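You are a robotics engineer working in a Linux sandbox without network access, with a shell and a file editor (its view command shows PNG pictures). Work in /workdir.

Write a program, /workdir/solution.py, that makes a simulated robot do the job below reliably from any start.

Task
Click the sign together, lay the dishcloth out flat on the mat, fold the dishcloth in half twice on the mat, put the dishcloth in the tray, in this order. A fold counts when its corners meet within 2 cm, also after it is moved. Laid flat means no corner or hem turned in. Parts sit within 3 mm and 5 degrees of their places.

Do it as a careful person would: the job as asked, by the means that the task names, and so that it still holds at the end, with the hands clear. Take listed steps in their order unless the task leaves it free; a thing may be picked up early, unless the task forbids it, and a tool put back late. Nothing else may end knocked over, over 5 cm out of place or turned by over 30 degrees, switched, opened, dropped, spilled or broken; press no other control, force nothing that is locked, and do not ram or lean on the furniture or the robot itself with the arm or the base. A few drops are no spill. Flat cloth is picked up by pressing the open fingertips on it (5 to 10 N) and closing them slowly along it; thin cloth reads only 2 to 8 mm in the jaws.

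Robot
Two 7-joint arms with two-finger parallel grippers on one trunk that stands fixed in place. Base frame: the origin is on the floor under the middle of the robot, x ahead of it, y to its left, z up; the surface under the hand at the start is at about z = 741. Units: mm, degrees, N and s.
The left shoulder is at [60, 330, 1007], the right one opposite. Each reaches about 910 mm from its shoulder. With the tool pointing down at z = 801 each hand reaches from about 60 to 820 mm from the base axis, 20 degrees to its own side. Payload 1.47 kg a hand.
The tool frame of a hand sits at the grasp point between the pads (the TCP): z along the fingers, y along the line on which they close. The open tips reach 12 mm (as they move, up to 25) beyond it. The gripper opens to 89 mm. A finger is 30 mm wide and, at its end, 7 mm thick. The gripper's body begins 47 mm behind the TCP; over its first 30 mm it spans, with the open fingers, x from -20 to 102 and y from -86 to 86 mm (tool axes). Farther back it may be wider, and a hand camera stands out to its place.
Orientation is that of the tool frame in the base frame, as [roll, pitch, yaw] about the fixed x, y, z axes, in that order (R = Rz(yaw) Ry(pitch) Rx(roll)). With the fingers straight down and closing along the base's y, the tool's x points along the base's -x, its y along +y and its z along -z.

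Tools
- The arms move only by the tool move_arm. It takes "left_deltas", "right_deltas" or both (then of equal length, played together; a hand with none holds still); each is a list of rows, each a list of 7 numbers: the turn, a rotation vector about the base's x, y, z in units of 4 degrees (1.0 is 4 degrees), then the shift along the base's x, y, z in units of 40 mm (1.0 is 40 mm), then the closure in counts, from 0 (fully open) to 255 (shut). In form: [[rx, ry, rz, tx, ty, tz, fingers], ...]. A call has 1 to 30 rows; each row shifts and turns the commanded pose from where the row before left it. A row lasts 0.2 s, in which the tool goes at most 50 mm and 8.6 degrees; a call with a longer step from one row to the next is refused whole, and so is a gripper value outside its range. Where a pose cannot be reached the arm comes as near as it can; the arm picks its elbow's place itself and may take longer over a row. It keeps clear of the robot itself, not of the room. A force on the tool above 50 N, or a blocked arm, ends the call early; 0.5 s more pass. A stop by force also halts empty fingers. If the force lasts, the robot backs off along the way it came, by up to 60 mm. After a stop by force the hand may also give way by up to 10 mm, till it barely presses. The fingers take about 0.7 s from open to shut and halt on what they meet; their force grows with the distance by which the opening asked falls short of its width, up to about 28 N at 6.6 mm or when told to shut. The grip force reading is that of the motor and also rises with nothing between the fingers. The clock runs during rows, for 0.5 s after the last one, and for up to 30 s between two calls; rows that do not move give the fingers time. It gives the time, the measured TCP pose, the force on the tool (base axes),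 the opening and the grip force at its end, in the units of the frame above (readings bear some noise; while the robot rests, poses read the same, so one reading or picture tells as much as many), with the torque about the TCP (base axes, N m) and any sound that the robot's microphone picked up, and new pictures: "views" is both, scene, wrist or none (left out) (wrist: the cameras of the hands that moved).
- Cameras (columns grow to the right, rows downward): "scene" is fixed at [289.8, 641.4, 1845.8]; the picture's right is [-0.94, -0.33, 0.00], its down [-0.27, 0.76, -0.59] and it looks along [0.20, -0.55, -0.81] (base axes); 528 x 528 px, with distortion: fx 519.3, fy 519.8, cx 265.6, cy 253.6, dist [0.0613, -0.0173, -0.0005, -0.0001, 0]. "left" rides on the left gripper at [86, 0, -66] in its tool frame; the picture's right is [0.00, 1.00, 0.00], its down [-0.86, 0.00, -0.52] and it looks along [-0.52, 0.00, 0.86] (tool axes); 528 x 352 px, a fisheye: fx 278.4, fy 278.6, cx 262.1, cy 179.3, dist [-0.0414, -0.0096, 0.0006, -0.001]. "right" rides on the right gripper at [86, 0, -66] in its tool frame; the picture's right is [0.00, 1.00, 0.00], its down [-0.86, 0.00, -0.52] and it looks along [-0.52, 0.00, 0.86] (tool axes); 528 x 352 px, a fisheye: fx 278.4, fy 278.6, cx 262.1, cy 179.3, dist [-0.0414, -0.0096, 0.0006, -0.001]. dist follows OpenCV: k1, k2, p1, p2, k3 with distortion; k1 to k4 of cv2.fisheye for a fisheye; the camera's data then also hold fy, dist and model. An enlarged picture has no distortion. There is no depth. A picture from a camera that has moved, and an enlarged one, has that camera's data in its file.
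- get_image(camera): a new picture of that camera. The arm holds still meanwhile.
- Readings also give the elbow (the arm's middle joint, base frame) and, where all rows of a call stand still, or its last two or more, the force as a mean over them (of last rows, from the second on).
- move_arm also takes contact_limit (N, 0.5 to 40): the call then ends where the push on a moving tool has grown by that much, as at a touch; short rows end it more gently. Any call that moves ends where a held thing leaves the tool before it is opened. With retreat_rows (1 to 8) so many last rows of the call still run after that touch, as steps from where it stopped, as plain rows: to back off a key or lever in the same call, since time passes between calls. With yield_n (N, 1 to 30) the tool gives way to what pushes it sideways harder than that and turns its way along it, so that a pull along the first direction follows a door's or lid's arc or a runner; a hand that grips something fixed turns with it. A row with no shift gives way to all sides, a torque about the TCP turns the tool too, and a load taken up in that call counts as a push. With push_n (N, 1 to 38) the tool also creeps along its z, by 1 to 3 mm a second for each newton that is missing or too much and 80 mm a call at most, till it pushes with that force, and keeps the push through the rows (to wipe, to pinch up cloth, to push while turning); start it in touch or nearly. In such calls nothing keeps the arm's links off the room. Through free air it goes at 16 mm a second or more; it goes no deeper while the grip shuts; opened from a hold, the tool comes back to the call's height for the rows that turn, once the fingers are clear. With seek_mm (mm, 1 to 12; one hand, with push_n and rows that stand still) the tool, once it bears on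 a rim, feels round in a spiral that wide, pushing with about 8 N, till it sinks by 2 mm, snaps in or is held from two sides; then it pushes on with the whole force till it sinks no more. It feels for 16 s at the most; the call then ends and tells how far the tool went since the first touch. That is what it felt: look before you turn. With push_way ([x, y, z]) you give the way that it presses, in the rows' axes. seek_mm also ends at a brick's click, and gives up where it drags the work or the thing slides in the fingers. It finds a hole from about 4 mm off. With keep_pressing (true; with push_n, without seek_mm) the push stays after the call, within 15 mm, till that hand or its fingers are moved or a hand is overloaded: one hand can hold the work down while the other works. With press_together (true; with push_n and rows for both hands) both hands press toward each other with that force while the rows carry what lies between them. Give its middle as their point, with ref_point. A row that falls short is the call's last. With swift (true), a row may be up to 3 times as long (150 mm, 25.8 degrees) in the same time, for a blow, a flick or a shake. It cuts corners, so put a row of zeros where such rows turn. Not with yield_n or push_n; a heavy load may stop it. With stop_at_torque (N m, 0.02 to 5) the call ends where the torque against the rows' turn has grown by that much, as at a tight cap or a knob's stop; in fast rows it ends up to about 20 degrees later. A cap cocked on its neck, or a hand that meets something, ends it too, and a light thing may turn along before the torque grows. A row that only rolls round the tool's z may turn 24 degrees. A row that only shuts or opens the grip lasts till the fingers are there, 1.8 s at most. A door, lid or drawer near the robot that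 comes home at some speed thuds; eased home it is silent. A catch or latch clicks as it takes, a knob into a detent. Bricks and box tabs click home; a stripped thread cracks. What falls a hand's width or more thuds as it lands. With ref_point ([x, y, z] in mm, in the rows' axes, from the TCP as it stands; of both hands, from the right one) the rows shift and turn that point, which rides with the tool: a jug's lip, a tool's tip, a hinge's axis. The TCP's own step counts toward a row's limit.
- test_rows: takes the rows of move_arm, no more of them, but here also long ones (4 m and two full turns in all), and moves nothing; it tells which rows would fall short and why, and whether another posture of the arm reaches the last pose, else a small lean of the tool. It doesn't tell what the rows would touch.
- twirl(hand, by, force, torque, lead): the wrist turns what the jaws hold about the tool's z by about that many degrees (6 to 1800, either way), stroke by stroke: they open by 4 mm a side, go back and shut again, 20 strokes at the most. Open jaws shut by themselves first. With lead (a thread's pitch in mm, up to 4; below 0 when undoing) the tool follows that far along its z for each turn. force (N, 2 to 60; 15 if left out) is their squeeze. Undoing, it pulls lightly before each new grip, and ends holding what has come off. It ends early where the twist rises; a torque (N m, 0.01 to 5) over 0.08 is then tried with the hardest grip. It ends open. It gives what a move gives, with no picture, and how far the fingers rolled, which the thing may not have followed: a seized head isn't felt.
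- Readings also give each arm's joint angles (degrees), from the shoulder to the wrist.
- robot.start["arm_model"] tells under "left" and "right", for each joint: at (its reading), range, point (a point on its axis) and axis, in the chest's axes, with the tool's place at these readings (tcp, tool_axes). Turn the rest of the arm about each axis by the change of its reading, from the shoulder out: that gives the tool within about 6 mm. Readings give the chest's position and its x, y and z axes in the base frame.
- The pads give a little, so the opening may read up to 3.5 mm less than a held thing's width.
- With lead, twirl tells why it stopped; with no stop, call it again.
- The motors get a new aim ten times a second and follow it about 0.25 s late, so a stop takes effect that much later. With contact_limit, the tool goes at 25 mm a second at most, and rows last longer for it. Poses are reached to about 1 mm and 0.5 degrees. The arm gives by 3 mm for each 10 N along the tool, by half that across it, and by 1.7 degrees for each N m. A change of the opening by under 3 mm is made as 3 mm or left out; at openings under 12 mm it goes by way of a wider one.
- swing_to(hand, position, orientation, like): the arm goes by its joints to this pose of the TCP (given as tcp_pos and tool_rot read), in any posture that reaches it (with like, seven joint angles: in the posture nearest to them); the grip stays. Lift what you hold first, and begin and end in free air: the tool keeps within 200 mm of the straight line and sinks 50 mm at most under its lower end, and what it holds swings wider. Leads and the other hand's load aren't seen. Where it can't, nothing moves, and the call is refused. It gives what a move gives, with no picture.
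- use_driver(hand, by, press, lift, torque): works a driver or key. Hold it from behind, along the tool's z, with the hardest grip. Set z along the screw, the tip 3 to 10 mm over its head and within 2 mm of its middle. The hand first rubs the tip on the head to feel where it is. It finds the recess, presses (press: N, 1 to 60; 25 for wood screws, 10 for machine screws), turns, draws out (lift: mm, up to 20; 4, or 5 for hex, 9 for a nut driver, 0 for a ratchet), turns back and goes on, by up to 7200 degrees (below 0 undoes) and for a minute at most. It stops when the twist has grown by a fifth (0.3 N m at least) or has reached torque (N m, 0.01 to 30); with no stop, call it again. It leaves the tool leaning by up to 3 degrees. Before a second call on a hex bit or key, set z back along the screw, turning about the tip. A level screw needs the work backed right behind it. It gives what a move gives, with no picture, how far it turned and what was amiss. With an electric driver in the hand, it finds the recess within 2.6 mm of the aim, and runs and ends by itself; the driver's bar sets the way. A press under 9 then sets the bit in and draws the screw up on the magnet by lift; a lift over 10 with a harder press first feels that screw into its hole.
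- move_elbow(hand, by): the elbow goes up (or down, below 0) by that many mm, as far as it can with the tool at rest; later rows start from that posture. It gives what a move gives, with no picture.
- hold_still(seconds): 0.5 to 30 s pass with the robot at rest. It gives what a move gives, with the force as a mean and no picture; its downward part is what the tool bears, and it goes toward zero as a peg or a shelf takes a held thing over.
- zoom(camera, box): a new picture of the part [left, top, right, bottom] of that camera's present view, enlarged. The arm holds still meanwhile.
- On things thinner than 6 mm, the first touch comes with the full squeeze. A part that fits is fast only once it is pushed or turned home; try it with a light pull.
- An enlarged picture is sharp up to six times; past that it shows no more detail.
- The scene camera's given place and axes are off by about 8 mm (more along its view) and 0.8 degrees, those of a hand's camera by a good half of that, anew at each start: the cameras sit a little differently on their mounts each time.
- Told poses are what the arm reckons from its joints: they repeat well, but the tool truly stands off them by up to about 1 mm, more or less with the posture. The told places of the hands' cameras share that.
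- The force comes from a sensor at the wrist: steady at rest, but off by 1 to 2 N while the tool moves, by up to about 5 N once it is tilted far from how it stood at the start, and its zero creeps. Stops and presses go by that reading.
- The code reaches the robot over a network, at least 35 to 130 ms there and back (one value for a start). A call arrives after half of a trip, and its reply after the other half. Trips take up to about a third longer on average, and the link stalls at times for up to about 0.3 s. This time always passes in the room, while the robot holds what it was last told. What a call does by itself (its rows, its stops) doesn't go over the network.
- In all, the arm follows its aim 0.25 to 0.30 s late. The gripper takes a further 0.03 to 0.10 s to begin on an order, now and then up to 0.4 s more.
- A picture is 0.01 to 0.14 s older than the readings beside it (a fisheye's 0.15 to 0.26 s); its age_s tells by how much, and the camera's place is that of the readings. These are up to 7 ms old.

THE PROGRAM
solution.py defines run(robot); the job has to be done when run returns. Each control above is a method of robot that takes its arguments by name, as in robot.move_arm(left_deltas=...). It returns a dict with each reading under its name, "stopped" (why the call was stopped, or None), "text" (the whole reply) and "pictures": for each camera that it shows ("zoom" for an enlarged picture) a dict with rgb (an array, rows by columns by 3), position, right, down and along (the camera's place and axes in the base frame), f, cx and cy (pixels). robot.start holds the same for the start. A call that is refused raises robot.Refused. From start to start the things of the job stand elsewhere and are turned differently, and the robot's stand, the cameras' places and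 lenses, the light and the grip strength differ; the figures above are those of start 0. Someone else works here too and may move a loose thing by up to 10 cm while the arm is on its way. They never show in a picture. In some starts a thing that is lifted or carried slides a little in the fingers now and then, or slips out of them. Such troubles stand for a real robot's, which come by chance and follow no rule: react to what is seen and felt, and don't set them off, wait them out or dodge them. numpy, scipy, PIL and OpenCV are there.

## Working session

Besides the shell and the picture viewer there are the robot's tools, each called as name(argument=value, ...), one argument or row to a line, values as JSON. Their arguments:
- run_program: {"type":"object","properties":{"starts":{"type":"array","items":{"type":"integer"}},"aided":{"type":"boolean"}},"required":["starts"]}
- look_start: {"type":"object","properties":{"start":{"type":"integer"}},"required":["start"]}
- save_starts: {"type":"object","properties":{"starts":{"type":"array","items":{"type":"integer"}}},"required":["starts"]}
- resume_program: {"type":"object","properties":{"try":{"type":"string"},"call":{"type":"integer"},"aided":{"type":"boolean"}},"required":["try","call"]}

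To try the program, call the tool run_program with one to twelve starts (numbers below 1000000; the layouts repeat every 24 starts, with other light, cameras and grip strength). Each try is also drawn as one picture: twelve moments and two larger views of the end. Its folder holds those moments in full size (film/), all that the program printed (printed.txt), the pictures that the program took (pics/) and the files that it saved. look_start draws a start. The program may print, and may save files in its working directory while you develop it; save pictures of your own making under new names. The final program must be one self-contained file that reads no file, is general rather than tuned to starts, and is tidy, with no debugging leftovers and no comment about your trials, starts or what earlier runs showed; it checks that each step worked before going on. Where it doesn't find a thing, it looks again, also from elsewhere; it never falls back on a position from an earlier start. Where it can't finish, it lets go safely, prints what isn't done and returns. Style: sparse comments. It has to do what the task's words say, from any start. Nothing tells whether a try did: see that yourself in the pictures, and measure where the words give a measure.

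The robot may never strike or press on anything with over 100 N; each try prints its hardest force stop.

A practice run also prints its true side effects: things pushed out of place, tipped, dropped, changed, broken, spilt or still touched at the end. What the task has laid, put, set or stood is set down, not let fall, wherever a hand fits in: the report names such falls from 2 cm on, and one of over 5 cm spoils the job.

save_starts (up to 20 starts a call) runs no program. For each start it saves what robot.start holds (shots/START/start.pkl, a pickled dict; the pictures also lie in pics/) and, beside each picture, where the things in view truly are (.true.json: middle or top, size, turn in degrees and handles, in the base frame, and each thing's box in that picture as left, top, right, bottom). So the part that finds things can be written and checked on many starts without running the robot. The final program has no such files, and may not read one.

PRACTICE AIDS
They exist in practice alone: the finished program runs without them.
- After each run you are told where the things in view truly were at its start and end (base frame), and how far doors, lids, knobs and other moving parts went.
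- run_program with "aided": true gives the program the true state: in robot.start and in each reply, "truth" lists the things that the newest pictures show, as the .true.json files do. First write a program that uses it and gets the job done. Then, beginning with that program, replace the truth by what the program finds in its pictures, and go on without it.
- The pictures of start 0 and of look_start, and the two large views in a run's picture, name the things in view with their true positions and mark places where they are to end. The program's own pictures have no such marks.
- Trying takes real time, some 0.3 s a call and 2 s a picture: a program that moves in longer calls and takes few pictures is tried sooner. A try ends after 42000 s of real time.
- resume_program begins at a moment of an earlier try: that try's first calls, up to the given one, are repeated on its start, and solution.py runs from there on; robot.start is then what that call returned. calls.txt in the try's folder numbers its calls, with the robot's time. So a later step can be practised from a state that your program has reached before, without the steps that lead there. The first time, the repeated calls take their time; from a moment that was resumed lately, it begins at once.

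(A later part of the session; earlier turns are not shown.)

View /workdir/tmp/a.png

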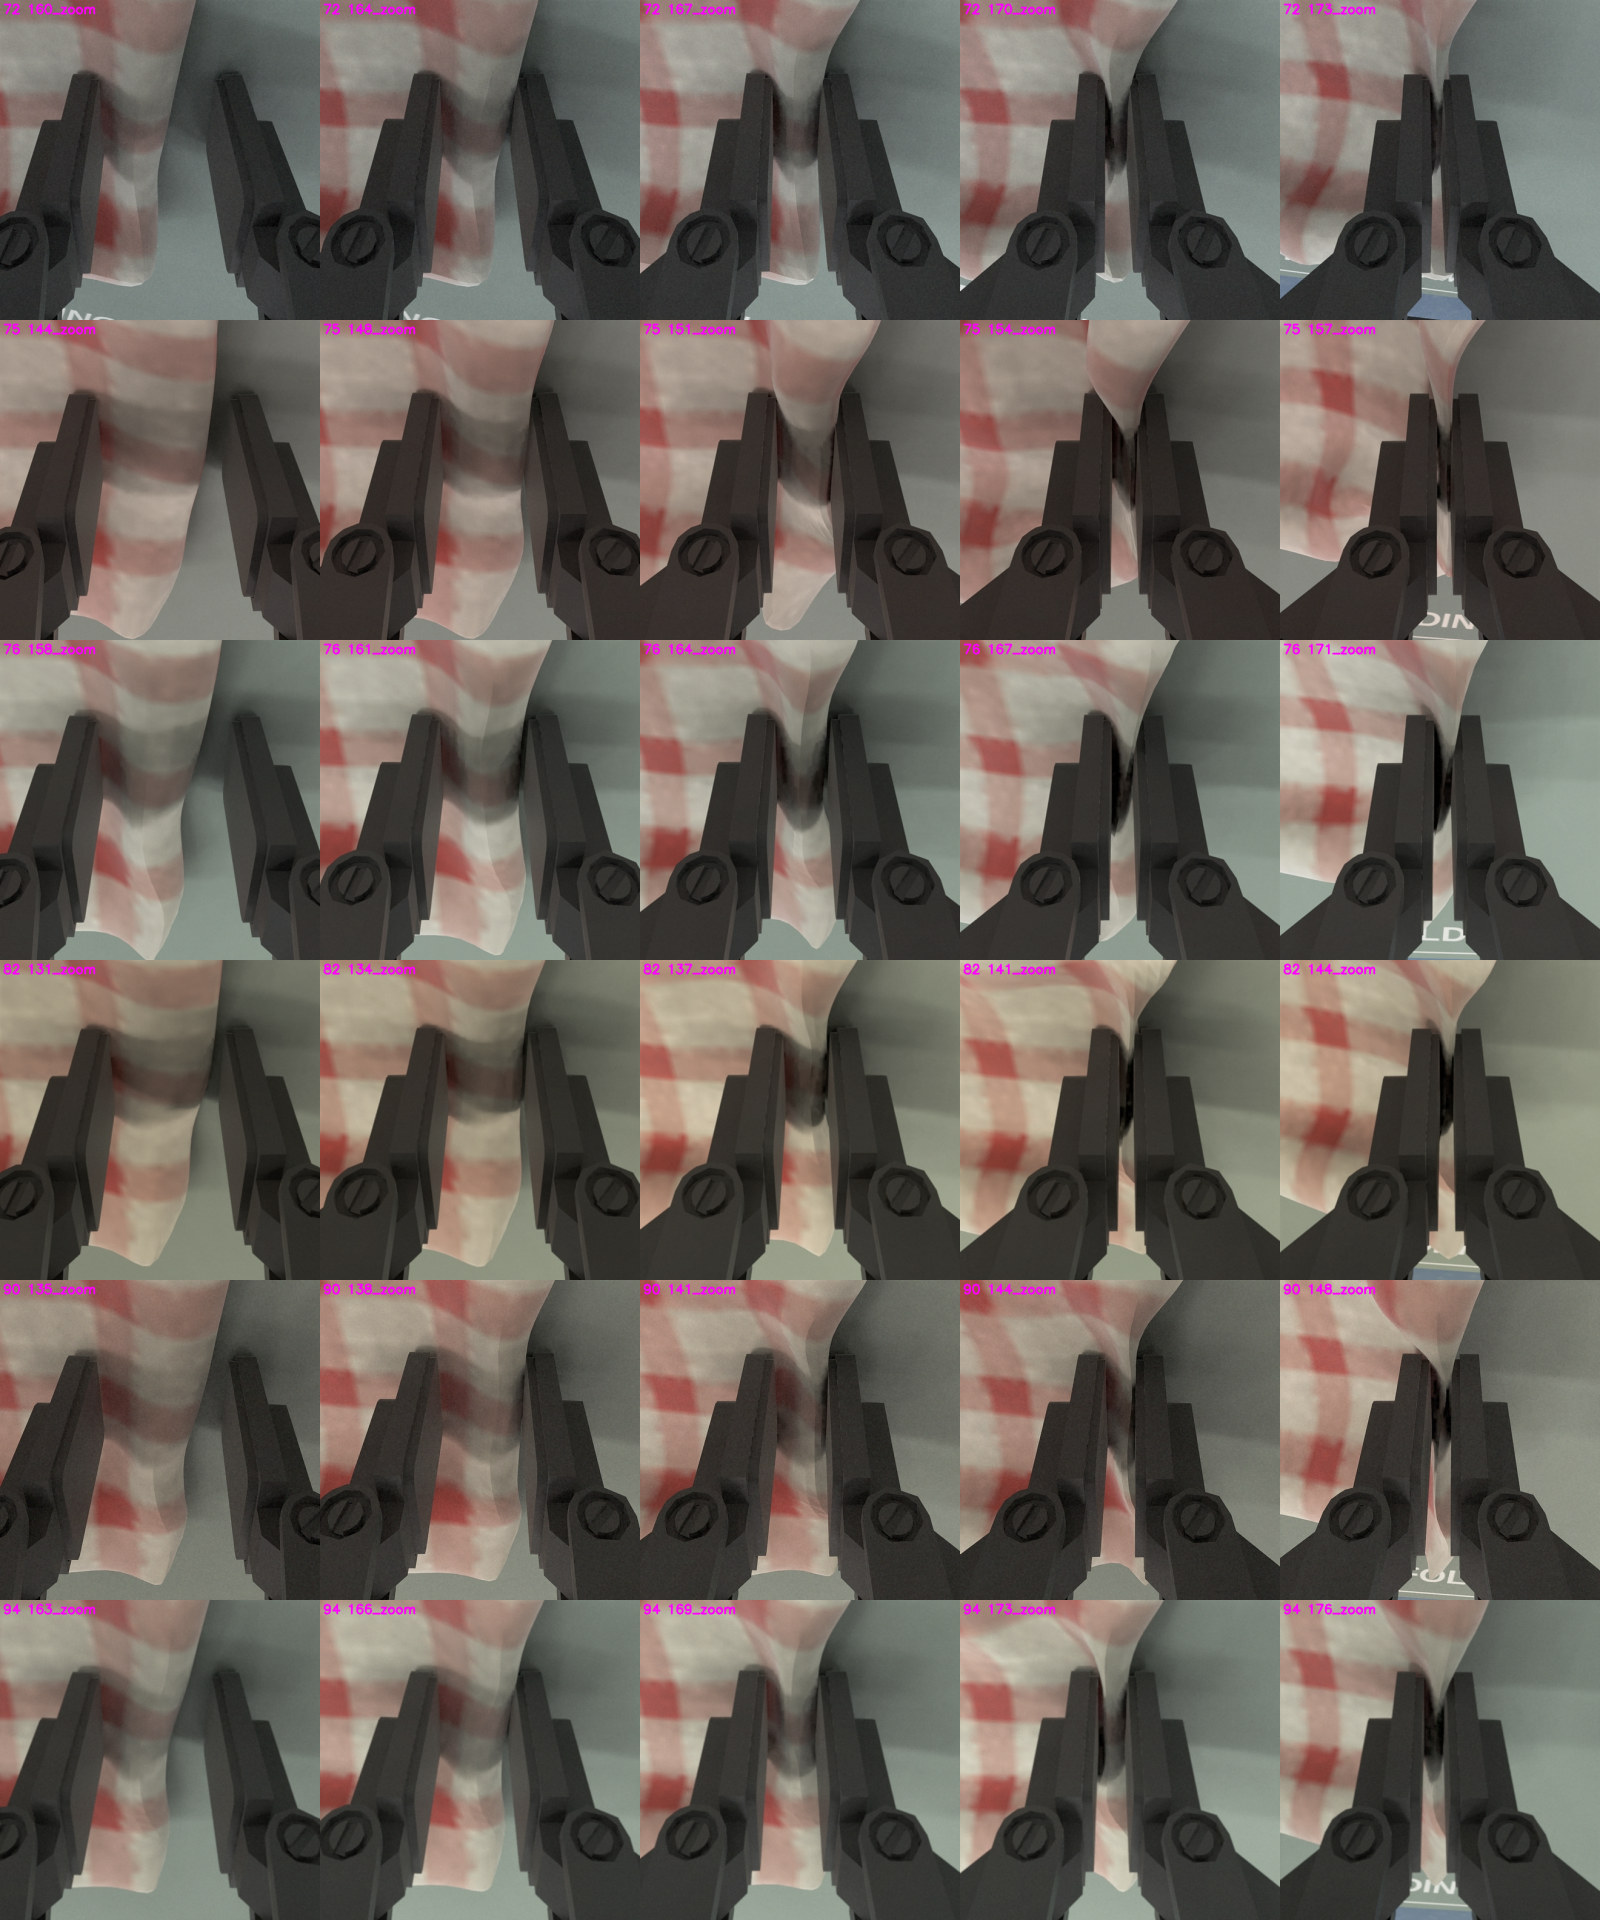

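```bash
cd /workdir; wc -l src/*.py; cat fin.sh; cat mk.sh
```

```text
   414 src/a_core.py
    81 src/b_view.py
   124 src/c_fit.py
   242 src/d_parts.py
   143 src/dbg.py
   300 src/e_chart.py
    95 src/f_plan.py
   321 src/g_sign.py
   233 src/h_cloth.py
   214 src/i_fold.py
    88 src/j_main.py
  2255 total
#!/bin/bash
# final build: src without dbg lines, CFG inlined
cd /workdir; python3 - <<'P'
import glob,re
s=''.join(open(f).read() for f in sorted(glob.glob('src/[a-z]_*.py')))
s=''.join(l for l in s.splitlines(True) if not l.rstrip().endswith('#dbg'))
CFG=eval(re.search(r"CFG=(dict\(.*\))",open('src/dbg.py').read())[1])
s=re.sub(r"CFG\['(\w+)'\]",lambda m:repr(CFG[m[1]]),s)
open('solution.py','w').write(s)
P
python3 -m pyflakes solution.py 2>/dev/null; grep -nE "dbg|CFG|report\(" solution.py
#!/bin/bash
cd /workdir; cat src/[a-z]_*.py src/dbg.py dev/$1.py > solution.py
```

```bash
cd /workdir; cat src/a_core.py src/j_main.py
```

```text
"""Click the price sign together, then lay out, fold twice and put away the dishcloth."""
import collections
import contextlib
import functools
import itertools
import re

import cv2
import numpy as np
from scipy.optimize import least_squares
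from scipy.spatial.transform import Rotation

X, Y, Z = np.eye(3)
TABLE = 740.0
MAT = 741.0


class Failed(Exception):
    """A step did not work."""


class Hopeless(Exception):
    """Trying again will not help."""


# ---------------------------------------------------------------- geometry

def unit(v):
    v = np.asarray(v, float)
    return v / np.linalg.norm(v, axis=-1, keepdims=True)


def norm(v):
    return np.linalg.norm(v, axis=-1)


def sin(deg):
    return np.sin(np.radians(deg))


def cos(deg):
    return np.cos(np.radians(deg))


def wrap(deg, period=360):
    return (deg + period / 2) % period - period / 2


def heading(deg):
    return np.array([cos(deg), sin(deg), 0.0])


def bearing(v):
    return np.degrees(np.arctan2(v[1], v[0]))


def at(p, z):
    return np.array([p[0], p[1], z], float)


def turn(axis, deg):
    return Rotation.from_rotvec(unit(axis) * np.radians(deg)).as_matrix()


def turn_between(R0, R1):
    return Rotation.from_matrix(R1 @ R0.T).as_rotvec(degrees=True)


def tool(azimuth, tilt=0.0, roll=0.0):
    """Fingers down, camera side toward the azimuth; a positive tilt points them to that side."""
    return turn(Z, azimuth) @ turn(Y, -tilt) @ turn(X, roll) @ np.diag([1.0, -1.0, -1.0])


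def tip(width):
    """How far the fingertips reach beyond the TCP at this opening."""
    return 12 + 13 * np.sqrt(max(0.0, 1 - (width / 89) ** 2))


def ramp(n):
    return np.arange(1, n + 1) / n


def polyline(points, step):
    points = np.array(points, float)
    s = np.r_[0, np.cumsum(norm(np.diff(points, axis=0)))]
    marks = ramp(int(np.ceil(s[-1] / step))) * s[-1]
    return np.stack([np.interp(marks, s, column) for column in points.T], 1)


class Box:
    def __init__(self, centre, R, size):
        self.centre, self.R, self.half = np.array(centre, float), R, np.array(size, float) / 2

    def lattice(self):
        return block(*np.outer(self.half, np.linspace(-1, 1, 7))) @ self.R.T + self.centre

    def distance(self, points):
        d = np.abs((points - self.centre) @ self.R) - self.half
        return norm(np.maximum(d, 0)) + np.minimum(d.max(-1), 0)

    def hides(self, origin, points, margin):
        start, ways = (origin - self.centre) @ self.R, (points - origin) @ self.R + 1e-9
        a, b = (-self.half - margin - start) / ways, (self.half + margin - start) / ways
        enter, leave = np.minimum(a, b).max(-1), np.maximum(a, b).min(-1)
        return (enter < leave) & (enter < 1) & (enter > 0)


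def boxed(pieces, p, R):
    return [Box(p + R @ (piece.min(0) + piece.max(0)) / 2, R, np.ptp(piece, axis=0)) for piece in pieces]


def balls_in(low, high, radius):
    """Spheres (x, y, z, r) that line the inside of a box."""
    low, high = np.array(low) + radius, np.array(high) - radius
    axes = [np.linspace(a, b, 1 + int(np.ceil(abs(b - a) / (1.6 * radius) - 1e-6))) for a, b in zip(low, high)]
    return np.array([(*p, radius) for p in itertools.product(*axes)])


@functools.lru_cache(None)
def hand_shape(width):
    w, t = width / 2, tip(width)
    linkage = [(x, w + y, t - z, 10) for x in (-4, 4) for y, z in ((10, 46), (22, 55), (34, 64), (42 - w / 5, 68 + w / 4))]
    finger = np.vstack([balls_in((-15, w, t - 14), (15, w + 7, t), 3.5),
                        balls_in((-15, w, t - 44), (15, w + 14, t - 13), 7), linkage])
    body = np.vstack([balls_in((-24, -51, -75), (24, 51, -46), 12),
                      balls_in((-36, -52, -175), (36, 52, -70), 26),
                      balls_in((-54, -18, -122), (-30, 18, -80), 12),
                      balls_in((76, -20, -102), (110, 20, -60), 14),
                      [(45, 0, -115, 12), (65, 0, -103, 12), (0, 0, -200, 44), (0, 0, -245, 48)]])
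    return np.vstack([finger, finger * [1, -1, 1, 1], body])


# ---------------------------------------------------------------- kinematics

class Chain:
    """Batched kinematics of one arm, from the model that the robot tells."""

    def __init__(self, start, side):
        model = start["arm_model"][side]
        origin, axes = np.array(start["chest position"]), np.array(start["chest axes"])
        self.zero, self.limits = np.array(model["at"]), np.array(model["range"])
        self.points = np.array(model["point"]) @ axes + origin
        self.axes = unit(np.array(model["axis"]) @ axes)
        self.tcp = np.array(model["tcp"]) @ axes + origin
        self.frame = Rotation.from_matrix((np.array(model["tool_axes"]) @ axes).T).as_matrix()
        self.skew = np.array([np.cross(np.eye(3), a) for a in self.axes])
        self.shoulder, self.balked = self.points[0], np.empty((0, 7))

    def forward(self, q):
        d = np.radians(q - self.zero)[..., None, None]
        turns = np.eye(3) + np.sin(d) * self.skew + (1 - np.cos(d)) * (self.skew @ self.skew)
        R, t = np.tile(np.eye(3), (len(q), 1, 1)), np.zeros((len(q), 3))
        points, axes = np.empty((2, len(q), 7, 3))
        for i in range(7):
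            points[:, i], axes[:, i] = R @ self.points[i] + t, R @ self.axes[i]
            R = R @ turns[:, i]
            t = points[:, i] - R @ self.points[i]
        return R @ self.tcp + t, R @ self.frame, points, axes

    def linearise(self, q, p, R):
        p0, R0, points, axes = self.forward(q)
        error = np.c_[p - p0, 200 * Rotation.from_matrix(R @ R0.swapaxes(1, 2)).as_rotvec()]
        return error, np.concatenate([np.cross(axes, p0[:, None] - points), 200 * axes], 2)

    def solve(self, p, R, q, relax=30):
        """Joint angles and a strain figure (above 10: out of reach) for each pose, starting from q."""
        weight = np.array([0, 0, 60, 0, 20, 0, 3.0])
        for i in range(relax + 12):
            error, Jt = self.linearise(q, p, R)
            error *= np.minimum(1, 120 / (norm(error) + 1e-9))[:, None]
            pull = weight * (i < relax)
            step = np.linalg.solve(Jt @ Jt.swapaxes(1, 2) + np.diag(pull + 40),
                                   Jt @ error[..., None] - (pull * np.radians(q))[..., None])[..., 0]
            q = np.clip(q + np.clip(np.degrees(step), -20, 20), self.limits[:, 0] + 3, self.limits[:, 1] - 3)
        error, Jt = self.linearise(q, p, R)
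        margin = np.minimum(q - self.limits[:, 0], self.limits[:, 1] - q)
        agility = np.linalg.svd(Jt, compute_uv=False)[:, -1]
        strain = ((q[:, 2] / 50) ** 2 + (q[:, 4] / 70) ** 2 + (q[:, 6] / 170) ** 2
                  + (np.maximum(0, 25 - margin) ** 2).sum(1) / 80
                  + (np.maximum(0, 50 - q[:, 3]) / 9) ** 2 + (np.maximum(0, 50 - agility) / 18) ** 2
                  + 5 * (np.abs(q[:, None] - self.balked).max(2) < 10).sum(1))
        return q, strain + np.where(norm(error) > 1, 100 + norm(error), 0)

    def postures(self, p, R):
        """The most relaxed posture, elbow up, for each pose."""
        p, R = np.reshape(p, (-1, 3)), np.reshape(R, (-1, 3, 3))
        out = p - 240 * R[:, :, 2] - self.shoulder
        base = np.degrees(np.arctan2(out[:, 1], out[:, 0])) * self.axes[0, 2].round()
        seeds = np.array([(0, 10, 0, 105, q5, q6, q7) for q5, q6 in ((0, 60), (0, -40), (50, 40), (-50, 40))
                          for q7 in (-110, 0, 110)], float)
        q = np.tile(seeds, (len(p), 1))
        q[:, 0] = np.repeat(base, len(seeds))
        q, strain = self.solve(np.repeat(p, len(seeds), 0), np.repeat(R, len(seeds), 0), q)
        best = strain.reshape(len(p), -1).argmin(1) + np.arange(len(p)) * len(seeds)
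        return q[best], strain[best]

    def links(self, q):
        """Spheres along the base, the upper arm and the cranked forearm."""
        points, axes = self.forward(q)[2:]
        shoulder, elbow, wrist = points[:, 1], points[:, 3], points[:, 4]
        crank = wrist - axes[:, 4] * ((wrist - elbow) * axes[:, 4]).sum(1, keepdims=True) * 0.7
        balls = [np.c_[a + (b - a) * t, np.full(len(q), radius)] for a, b, radius, count
                 in ((shoulder - Z * 200, shoulder, 76.0, 2), (shoulder, elbow, 66.0, 4), (elbow, crank, 58.0, 2), (crank, wrist, 52.0, 4))
                 for t in ramp(count)]
        return np.stack(balls, 1)


# ---------------------------------------------------------------- motion

class Rig:
    """The robot with its latest readings and what is known to stand around it."""

    def __init__(self, robot):
        self.robot, self.reading, self.settled, self.rows_played = robot, robot.start, False, 0
        self.fixtures, self.parts = {"unseen": [Box((950, 0, TABLE + 130), np.eye(3), (460, 1400, 260))]}, []
        self.trunk = Box((-35, 0, 1100), np.eye(3), (140, 340, 720))
        self.mat, self.low, self.high, self.doubted = None, None, None, []
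        self.dropped, self.uncovered = False, False
        self.left, self.right = self.hands = Hand(self, "left"), Hand(self, "right")

    def call(self, control, **arguments):
        try:
            reply = getattr(self.robot, control)(**arguments)
        except self.robot.Refused as why:
            raise Failed(f"{control} was refused: {why}") from None
        if "left_tcp_pos" in reply:
            self.reading, self.settled = reply, control == "hold_still"
        return reply

    disturbed = property(lambda self: self.dropped or self.uncovered or any(part.fumbled > 1 for part in self.parts))

    def all(self, kind):
        return [part for part in self.parts if type(part) is kind]

    def settle(self):
        """Pictures lag behind the readings, so they only count once the arms have come to rest."""
        if not self.settled:
            self.call("hold_still", seconds=0.8)

    def play(self, tracks, **options):
        """Runs (position, orientation, opening) rows for each hand; None keeps a value. Returns why it stopped."""
        for first in range(0, len(next(iter(tracks.values()))), 30):
            before = {hand: (hand.aim_p, hand.aim_R) for hand in tracks}
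            rows = {hand.side + "_deltas": [hand.row(*pose) for pose in track[first:first + 30]]
                    for hand, track in tracks.items()}
            try:
                stopped = self.call("move_arm", views="none", **rows, **options)["stopped"]
            except Failed:
                for hand, aim in before.items():
                    hand.aim_p, hand.aim_R = aim
                raise
            self.rows_played = first + next((int(n) for n in re.findall(r"in row (\d+)", stopped or "")), 30)
            for hand in tracks:
                if stopped or "push_n" in options:
                    hand.aim_p = hand.p
                if stopped and norm(turn_between(hand.R, hand.aim_R)) > 1.5:
                    hand.aim_R = hand.R
            if stopped:
                return stopped
        return None

    def clearance(self, balls, ignore=(), floor=True):
        """Least gap between each set of spheres and the room."""
        gap = balls[..., 2] - TABLE if floor else np.full(balls.shape[:-1], 999.0)
        loose = [part.boxes() for part in self.parts if part not in ignore and not part.holder]
        for box in itertools.chain([self.trunk], *self.fixtures.values(), *loose):
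            gap = np.minimum(gap, box.distance(balls[..., :3]))
        return (gap - balls[..., 3]).min(-1)


class Hand:
    def __init__(self, rig, side):
        self.rig, self.side = rig, side
        self.sign = 1 if side == "left" else -1
        self.chain = Chain(rig.robot.start, side)
        self.aim_p, self.aim_R = self.p, self.R
        self.opening = 0.0 if self.read("finger_force") > 10 else float(self.width)
        self.held, self.squeezed = None, 0.0
        self.eye = Eye(self)

    def read(self, name):
        return np.array(self.rig.reading[f"{self.side}_{name}"], float)

    p = property(lambda self: self.read("tcp_pos"))
    R = property(lambda self: Rotation.from_euler("xyz", self.read("tool_rot"), degrees=True).as_matrix())
    q = property(lambda self: self.read("joint angles"))
    width = property(lambda self: self.read("gripper_width"))
    force = property(lambda self: self.read("ft_force"))
    torque = property(lambda self: self.read("wrist_torque"))
    other = property(lambda self: self.rig.right if self.sign > 0 else self.rig.left)

    def outward(self, p):
        return bearing(p - self.chain.shoulder)

    def row(self, p, R, opening):
        p = self.aim_p if p is None else np.array(p, float)
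        R = self.aim_R if R is None else R
        self.opening = self.opening if opening is None else float(opening)
        row = [*turn_between(self.aim_R, R) / 4, *(p - self.aim_p) / 40, np.clip(255 * (1 - self.opening / 89), 0, 255)]
        self.aim_p, self.aim_R = p, R
        return [float(v) for v in row]

    def play(self, track, **options):
        return self.rig.play({self: track}, **options)

    def line(self, p=None, R=None, opening=None, step=25.0, rows=None):
        p = self.aim_p if p is None else np.array(p, float)
        spin = np.zeros(3) if R is None else turn_between(self.aim_R, R)
        rows = rows or int(max(1, np.ceil(norm(p - self.aim_p) / step), np.ceil(norm(spin) / 6)))
        return [(self.aim_p + (p - self.aim_p) * t,
                 Rotation.from_rotvec(spin * t, degrees=True).as_matrix() @ self.aim_R, opening) for t in ramp(rows)]

    def move(self, p=None, R=None, opening=None, step=25.0, rest=0):
        """A straight move through free air, which has to arrive."""
        p, R = self.aim_p if p is None else p, self.aim_R if R is None else R
        for _ in range(2):
            stopped = self.play(self.line(p, R, opening, step) + [(None, None, None)] * rest)
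            if stopped:
                break
            if norm(self.p - p) < 3 and norm(turn_between(self.R, R)) < 2:
                return
            self.aim_p, self.aim_R = self.p, self.R
        raise Failed(f"the {self.side} hand did not arrive: {stopped or 'out of reach'}")

    def grip(self, opening):
        if opening != self.opening:
            self.play([(None, None, opening)] + [(None, None, None)] * (2 if opening == 0 else 0))

    def shape(self, p, R, opening):
        balls = np.vstack([hand_shape(round(float(opening))), *([self.held.balls()] if self.held else [])])
        centres = np.einsum("nij,kj->nki", np.reshape(R, (-1, 3, 3)), balls[:, :3]) + np.reshape(p, (-1, 1, 3))
        return np.concatenate([centres, np.broadcast_to(balls[:, 3:], (*centres.shape[:2], 1))], 2)

    def body(self, q, opening):
        p, R = self.chain.forward(q)[:2]
        return np.concatenate([self.shape(p, R, opening), self.chain.links(q)], 1)

    def room(self, q, opening, ignore=(), alone=False):
        """Least gap to the room and, unless that is going to make way, to the other arm in each posture."""
        mine = self.body(q, opening)
        if alone:
            return self.rig.clearance(mine, ignore)
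        theirs = self.other.body(self.other.q[None], self.other.width)[0]
        large, theirs = mine[:, mine[0, :, 3] > 10], theirs[theirs[:, 3] > 10]
        apart = norm(large[:, :, None, :3] - theirs[:, :3]) - large[:, :, None, 3] - theirs[:, 3]
        return np.minimum(self.rig.clearance(mine, ignore), apart.min((1, 2)) - 30)

    def routes(self, goal):
        """Ways to the goal in joint space: straight, with the arm raised, with the base turning apart, and by detours."""
        start, base = self.q, np.arange(7) == 0
        ups = [np.array([0, -lift, 0, fold, 0, 0, 0.0]) for lift, fold in ((12, 0), (20, 15), (32, 20), (45, 35))]
        detours = (start + goal) / 2 + np.random.default_rng(0).normal(size=(80, 7)) * np.linspace(12, 40, 80)[:, None]
        vias = [[start + up, goal + up] for up in ups] + [[via] for via in (np.where(base, start, goal), np.where(base, goal, start), *detours)]
        return [[start, goal]] + [[start, *np.clip(via, *(self.chain.limits + [6, -6]).T), goal] for via in vias]

    def route(self, goal):
        """The first way that keeps well clear, or else the clearest."""
        ends, best = self.room(np.array([self.q, goal]), self.width).min(), (-np.inf, None)
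        for i, via in enumerate(self.routes(goal)):
            gap = self.room(polyline(via, 4), self.width).min()
            if gap > best[0]:
                best = gap, via
            if best[0] > min(30 if i < 4 else 15, ends - 2):
                break
        if best[0] < min(6, ends - 2):
            dbg2('route', self.q.round(), goal.round(), self.other.q.round(), best[0], ends)  #dbg
            raise Failed(f"no clear way for the {self.side} arm")
        return best[1]

    def swing(self, q):
        """Goes to a posture along the joints' straight line, in parts that the robot takes as given."""
        start = self.q
        p = self.chain.forward(start + (q - start) * np.linspace(0, 1, 13)[:, None])[0]
        bulge = norm(p - np.linspace(p[0], p[-1], 13)).max()
        if bulge > 120 or p[:, 2].min() < min(p[0, 2], p[-1, 2]) - 30:
            self.swing((start + q) / 2)
            return self.swing(q)
        p, R = (v[0] for v in self.chain.forward(q[None])[:2])
        try:
            stopped = self.rig.call("swing_to", hand=self.side, position=p.tolist(), like=q.tolist(),
                                    orientation=Rotation.from_matrix(R).as_euler("xyz", degrees=True).tolist())["stopped"]
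        except Failed:
            if np.abs(q - start).max() < 25:
                raise
            self.swing((start + q) / 2)
            return self.swing(q)
        self.aim_p, self.aim_R = (self.p, self.R) if stopped else (p, R)
        if stopped:
            raise Failed(f"the {self.side} arm was stopped: {stopped}")

    def go(self, p, R, q=None):
        if q is None:
            (q,), (strain,) = self.chain.postures(p, R)
            if strain > 100:
                raise Failed(f"the {self.side} arm cannot reach {np.round(p)}")
        if np.abs(q - self.q).max() < 12 and self.room(polyline([self.q, q + 1e-3], 3), self.width).min() > 10:
            return self.move(p, R)
        try:
            for posture in self.route(q)[1:]:
                self.swing(posture)
        except Failed:
            self.chain.balked = np.vstack([self.chain.balked, q])
            raise

    def home_in(self, p, R):
        """Corrects for the play in the joints."""
        self.move(p, R, step=10, rest=2)
        if norm(self.p - p) > 0.4:
            self.move(self.aim_p + p - self.p, rest=2)

    def park(self):
        p = np.array([330, self.sign * 600, 1010.0])
        if norm(self.p - p) > 20:
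            self.go(p, tool(self.outward(p)))


# ---------------------------------------------------------------- the job

def persist(rig, step, *arguments):
    """Runs a step, which begins by looking, until it has worked."""
    for attempt in range(3):
        try:
            return step(rig, attempt, *arguments)
        except Failed as why:
            print(f"Trying again: {why}.")
            back_off(rig)
    raise Hopeless("it failed three times")


def first_fold(rig, attempt):
    cloth = lay_out(rig, rig.mat[0] + Y * (0 if attempt else 350))
    rig.left_to_do.pop("laying the cloth out", None)
    with contextlib.suppress(Failed):
        see_tray(rig)
    place, yaw = strip_place(rig)
    dbg('place', fmt(place - rig.mat[0]), round(yaw)); ORDER[:] = [ORDER[i] for i in (1, 2, 3, 0)]  #dbg
    fold_lengthwise(rig, cloth, place, yaw)
    return place


def second_fold(rig, attempt, place):
    strip = see_cloth(rig, place, HALF)
    report(rig, strip, 'strip')  #dbg
    if not strip.is_neat(0.88 - 0.03 * attempt):
        raise Failed("the first fold is not neat")
    return fold_across(rig, strip)


def into_tray(rig, attempt, place):
    see_tray(rig)
    quarter = see_cloth(rig, place, QUARTER)
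    report(rig, quarter, 'quarter'); rig.right.eye.zoom(quarter.p, 260)  #dbg
    if not quarter.is_neat(0.88 - 0.03 * attempt):
        raise Failed("the second fold is not neat")
    rig.left_to_do.pop("folding the cloth", None)
    put_away(rig, quarter, CFG['bite'] + 3 * attempt)


def check_tray(rig, attempt):
    laid = Cloth(see_tray(rig), QUARTER)
    report(rig, laid, 'tray'); rig.right.eye.zoom(laid.p, 300)  #dbg
    if not laid.is_neat(0.8):
        raise Hopeless("the cloth does not lie folded in the tray")


def withdraw(rig):
    """Sets down whatever is still held and takes the hands away."""
    for hand in rig.hands:
        with contextlib.suppress(Failed):
            if hand.held:
                put_aside(hand)
    for hand in rig.hands * 2:
        with contextlib.suppress(Failed):
            back_off(rig)
            hand.park()


def do_sign(rig):
    build_sign(rig)
    rig.left_to_do.pop("clicking the sign together")


def do_cloth(rig):
    place = persist(rig, first_fold)
    place = persist(rig, second_fold, place)
    persist(rig, into_tray, place)
    persist(rig, check_tray)
    rig.left_to_do.pop("putting the cloth in the tray")


def run(robot):
    rig = Rig(robot)
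    rig.left_to_do = dict.fromkeys(("clicking the sign together", "laying the cloth out", "folding the cloth", "putting the cloth in the tray"))
    try:
        survey(rig)
        do_sign(rig)
        keep(rig); sign_report(rig)  #dbg
        do_cloth(rig)
    except (Failed, Hopeless) as why:
        print(f"Stopped: {why}.")
    withdraw(rig)
    print(f"Not done: {'; '.join(rig.left_to_do)}." if rig.left_to_do else "Done.")
```

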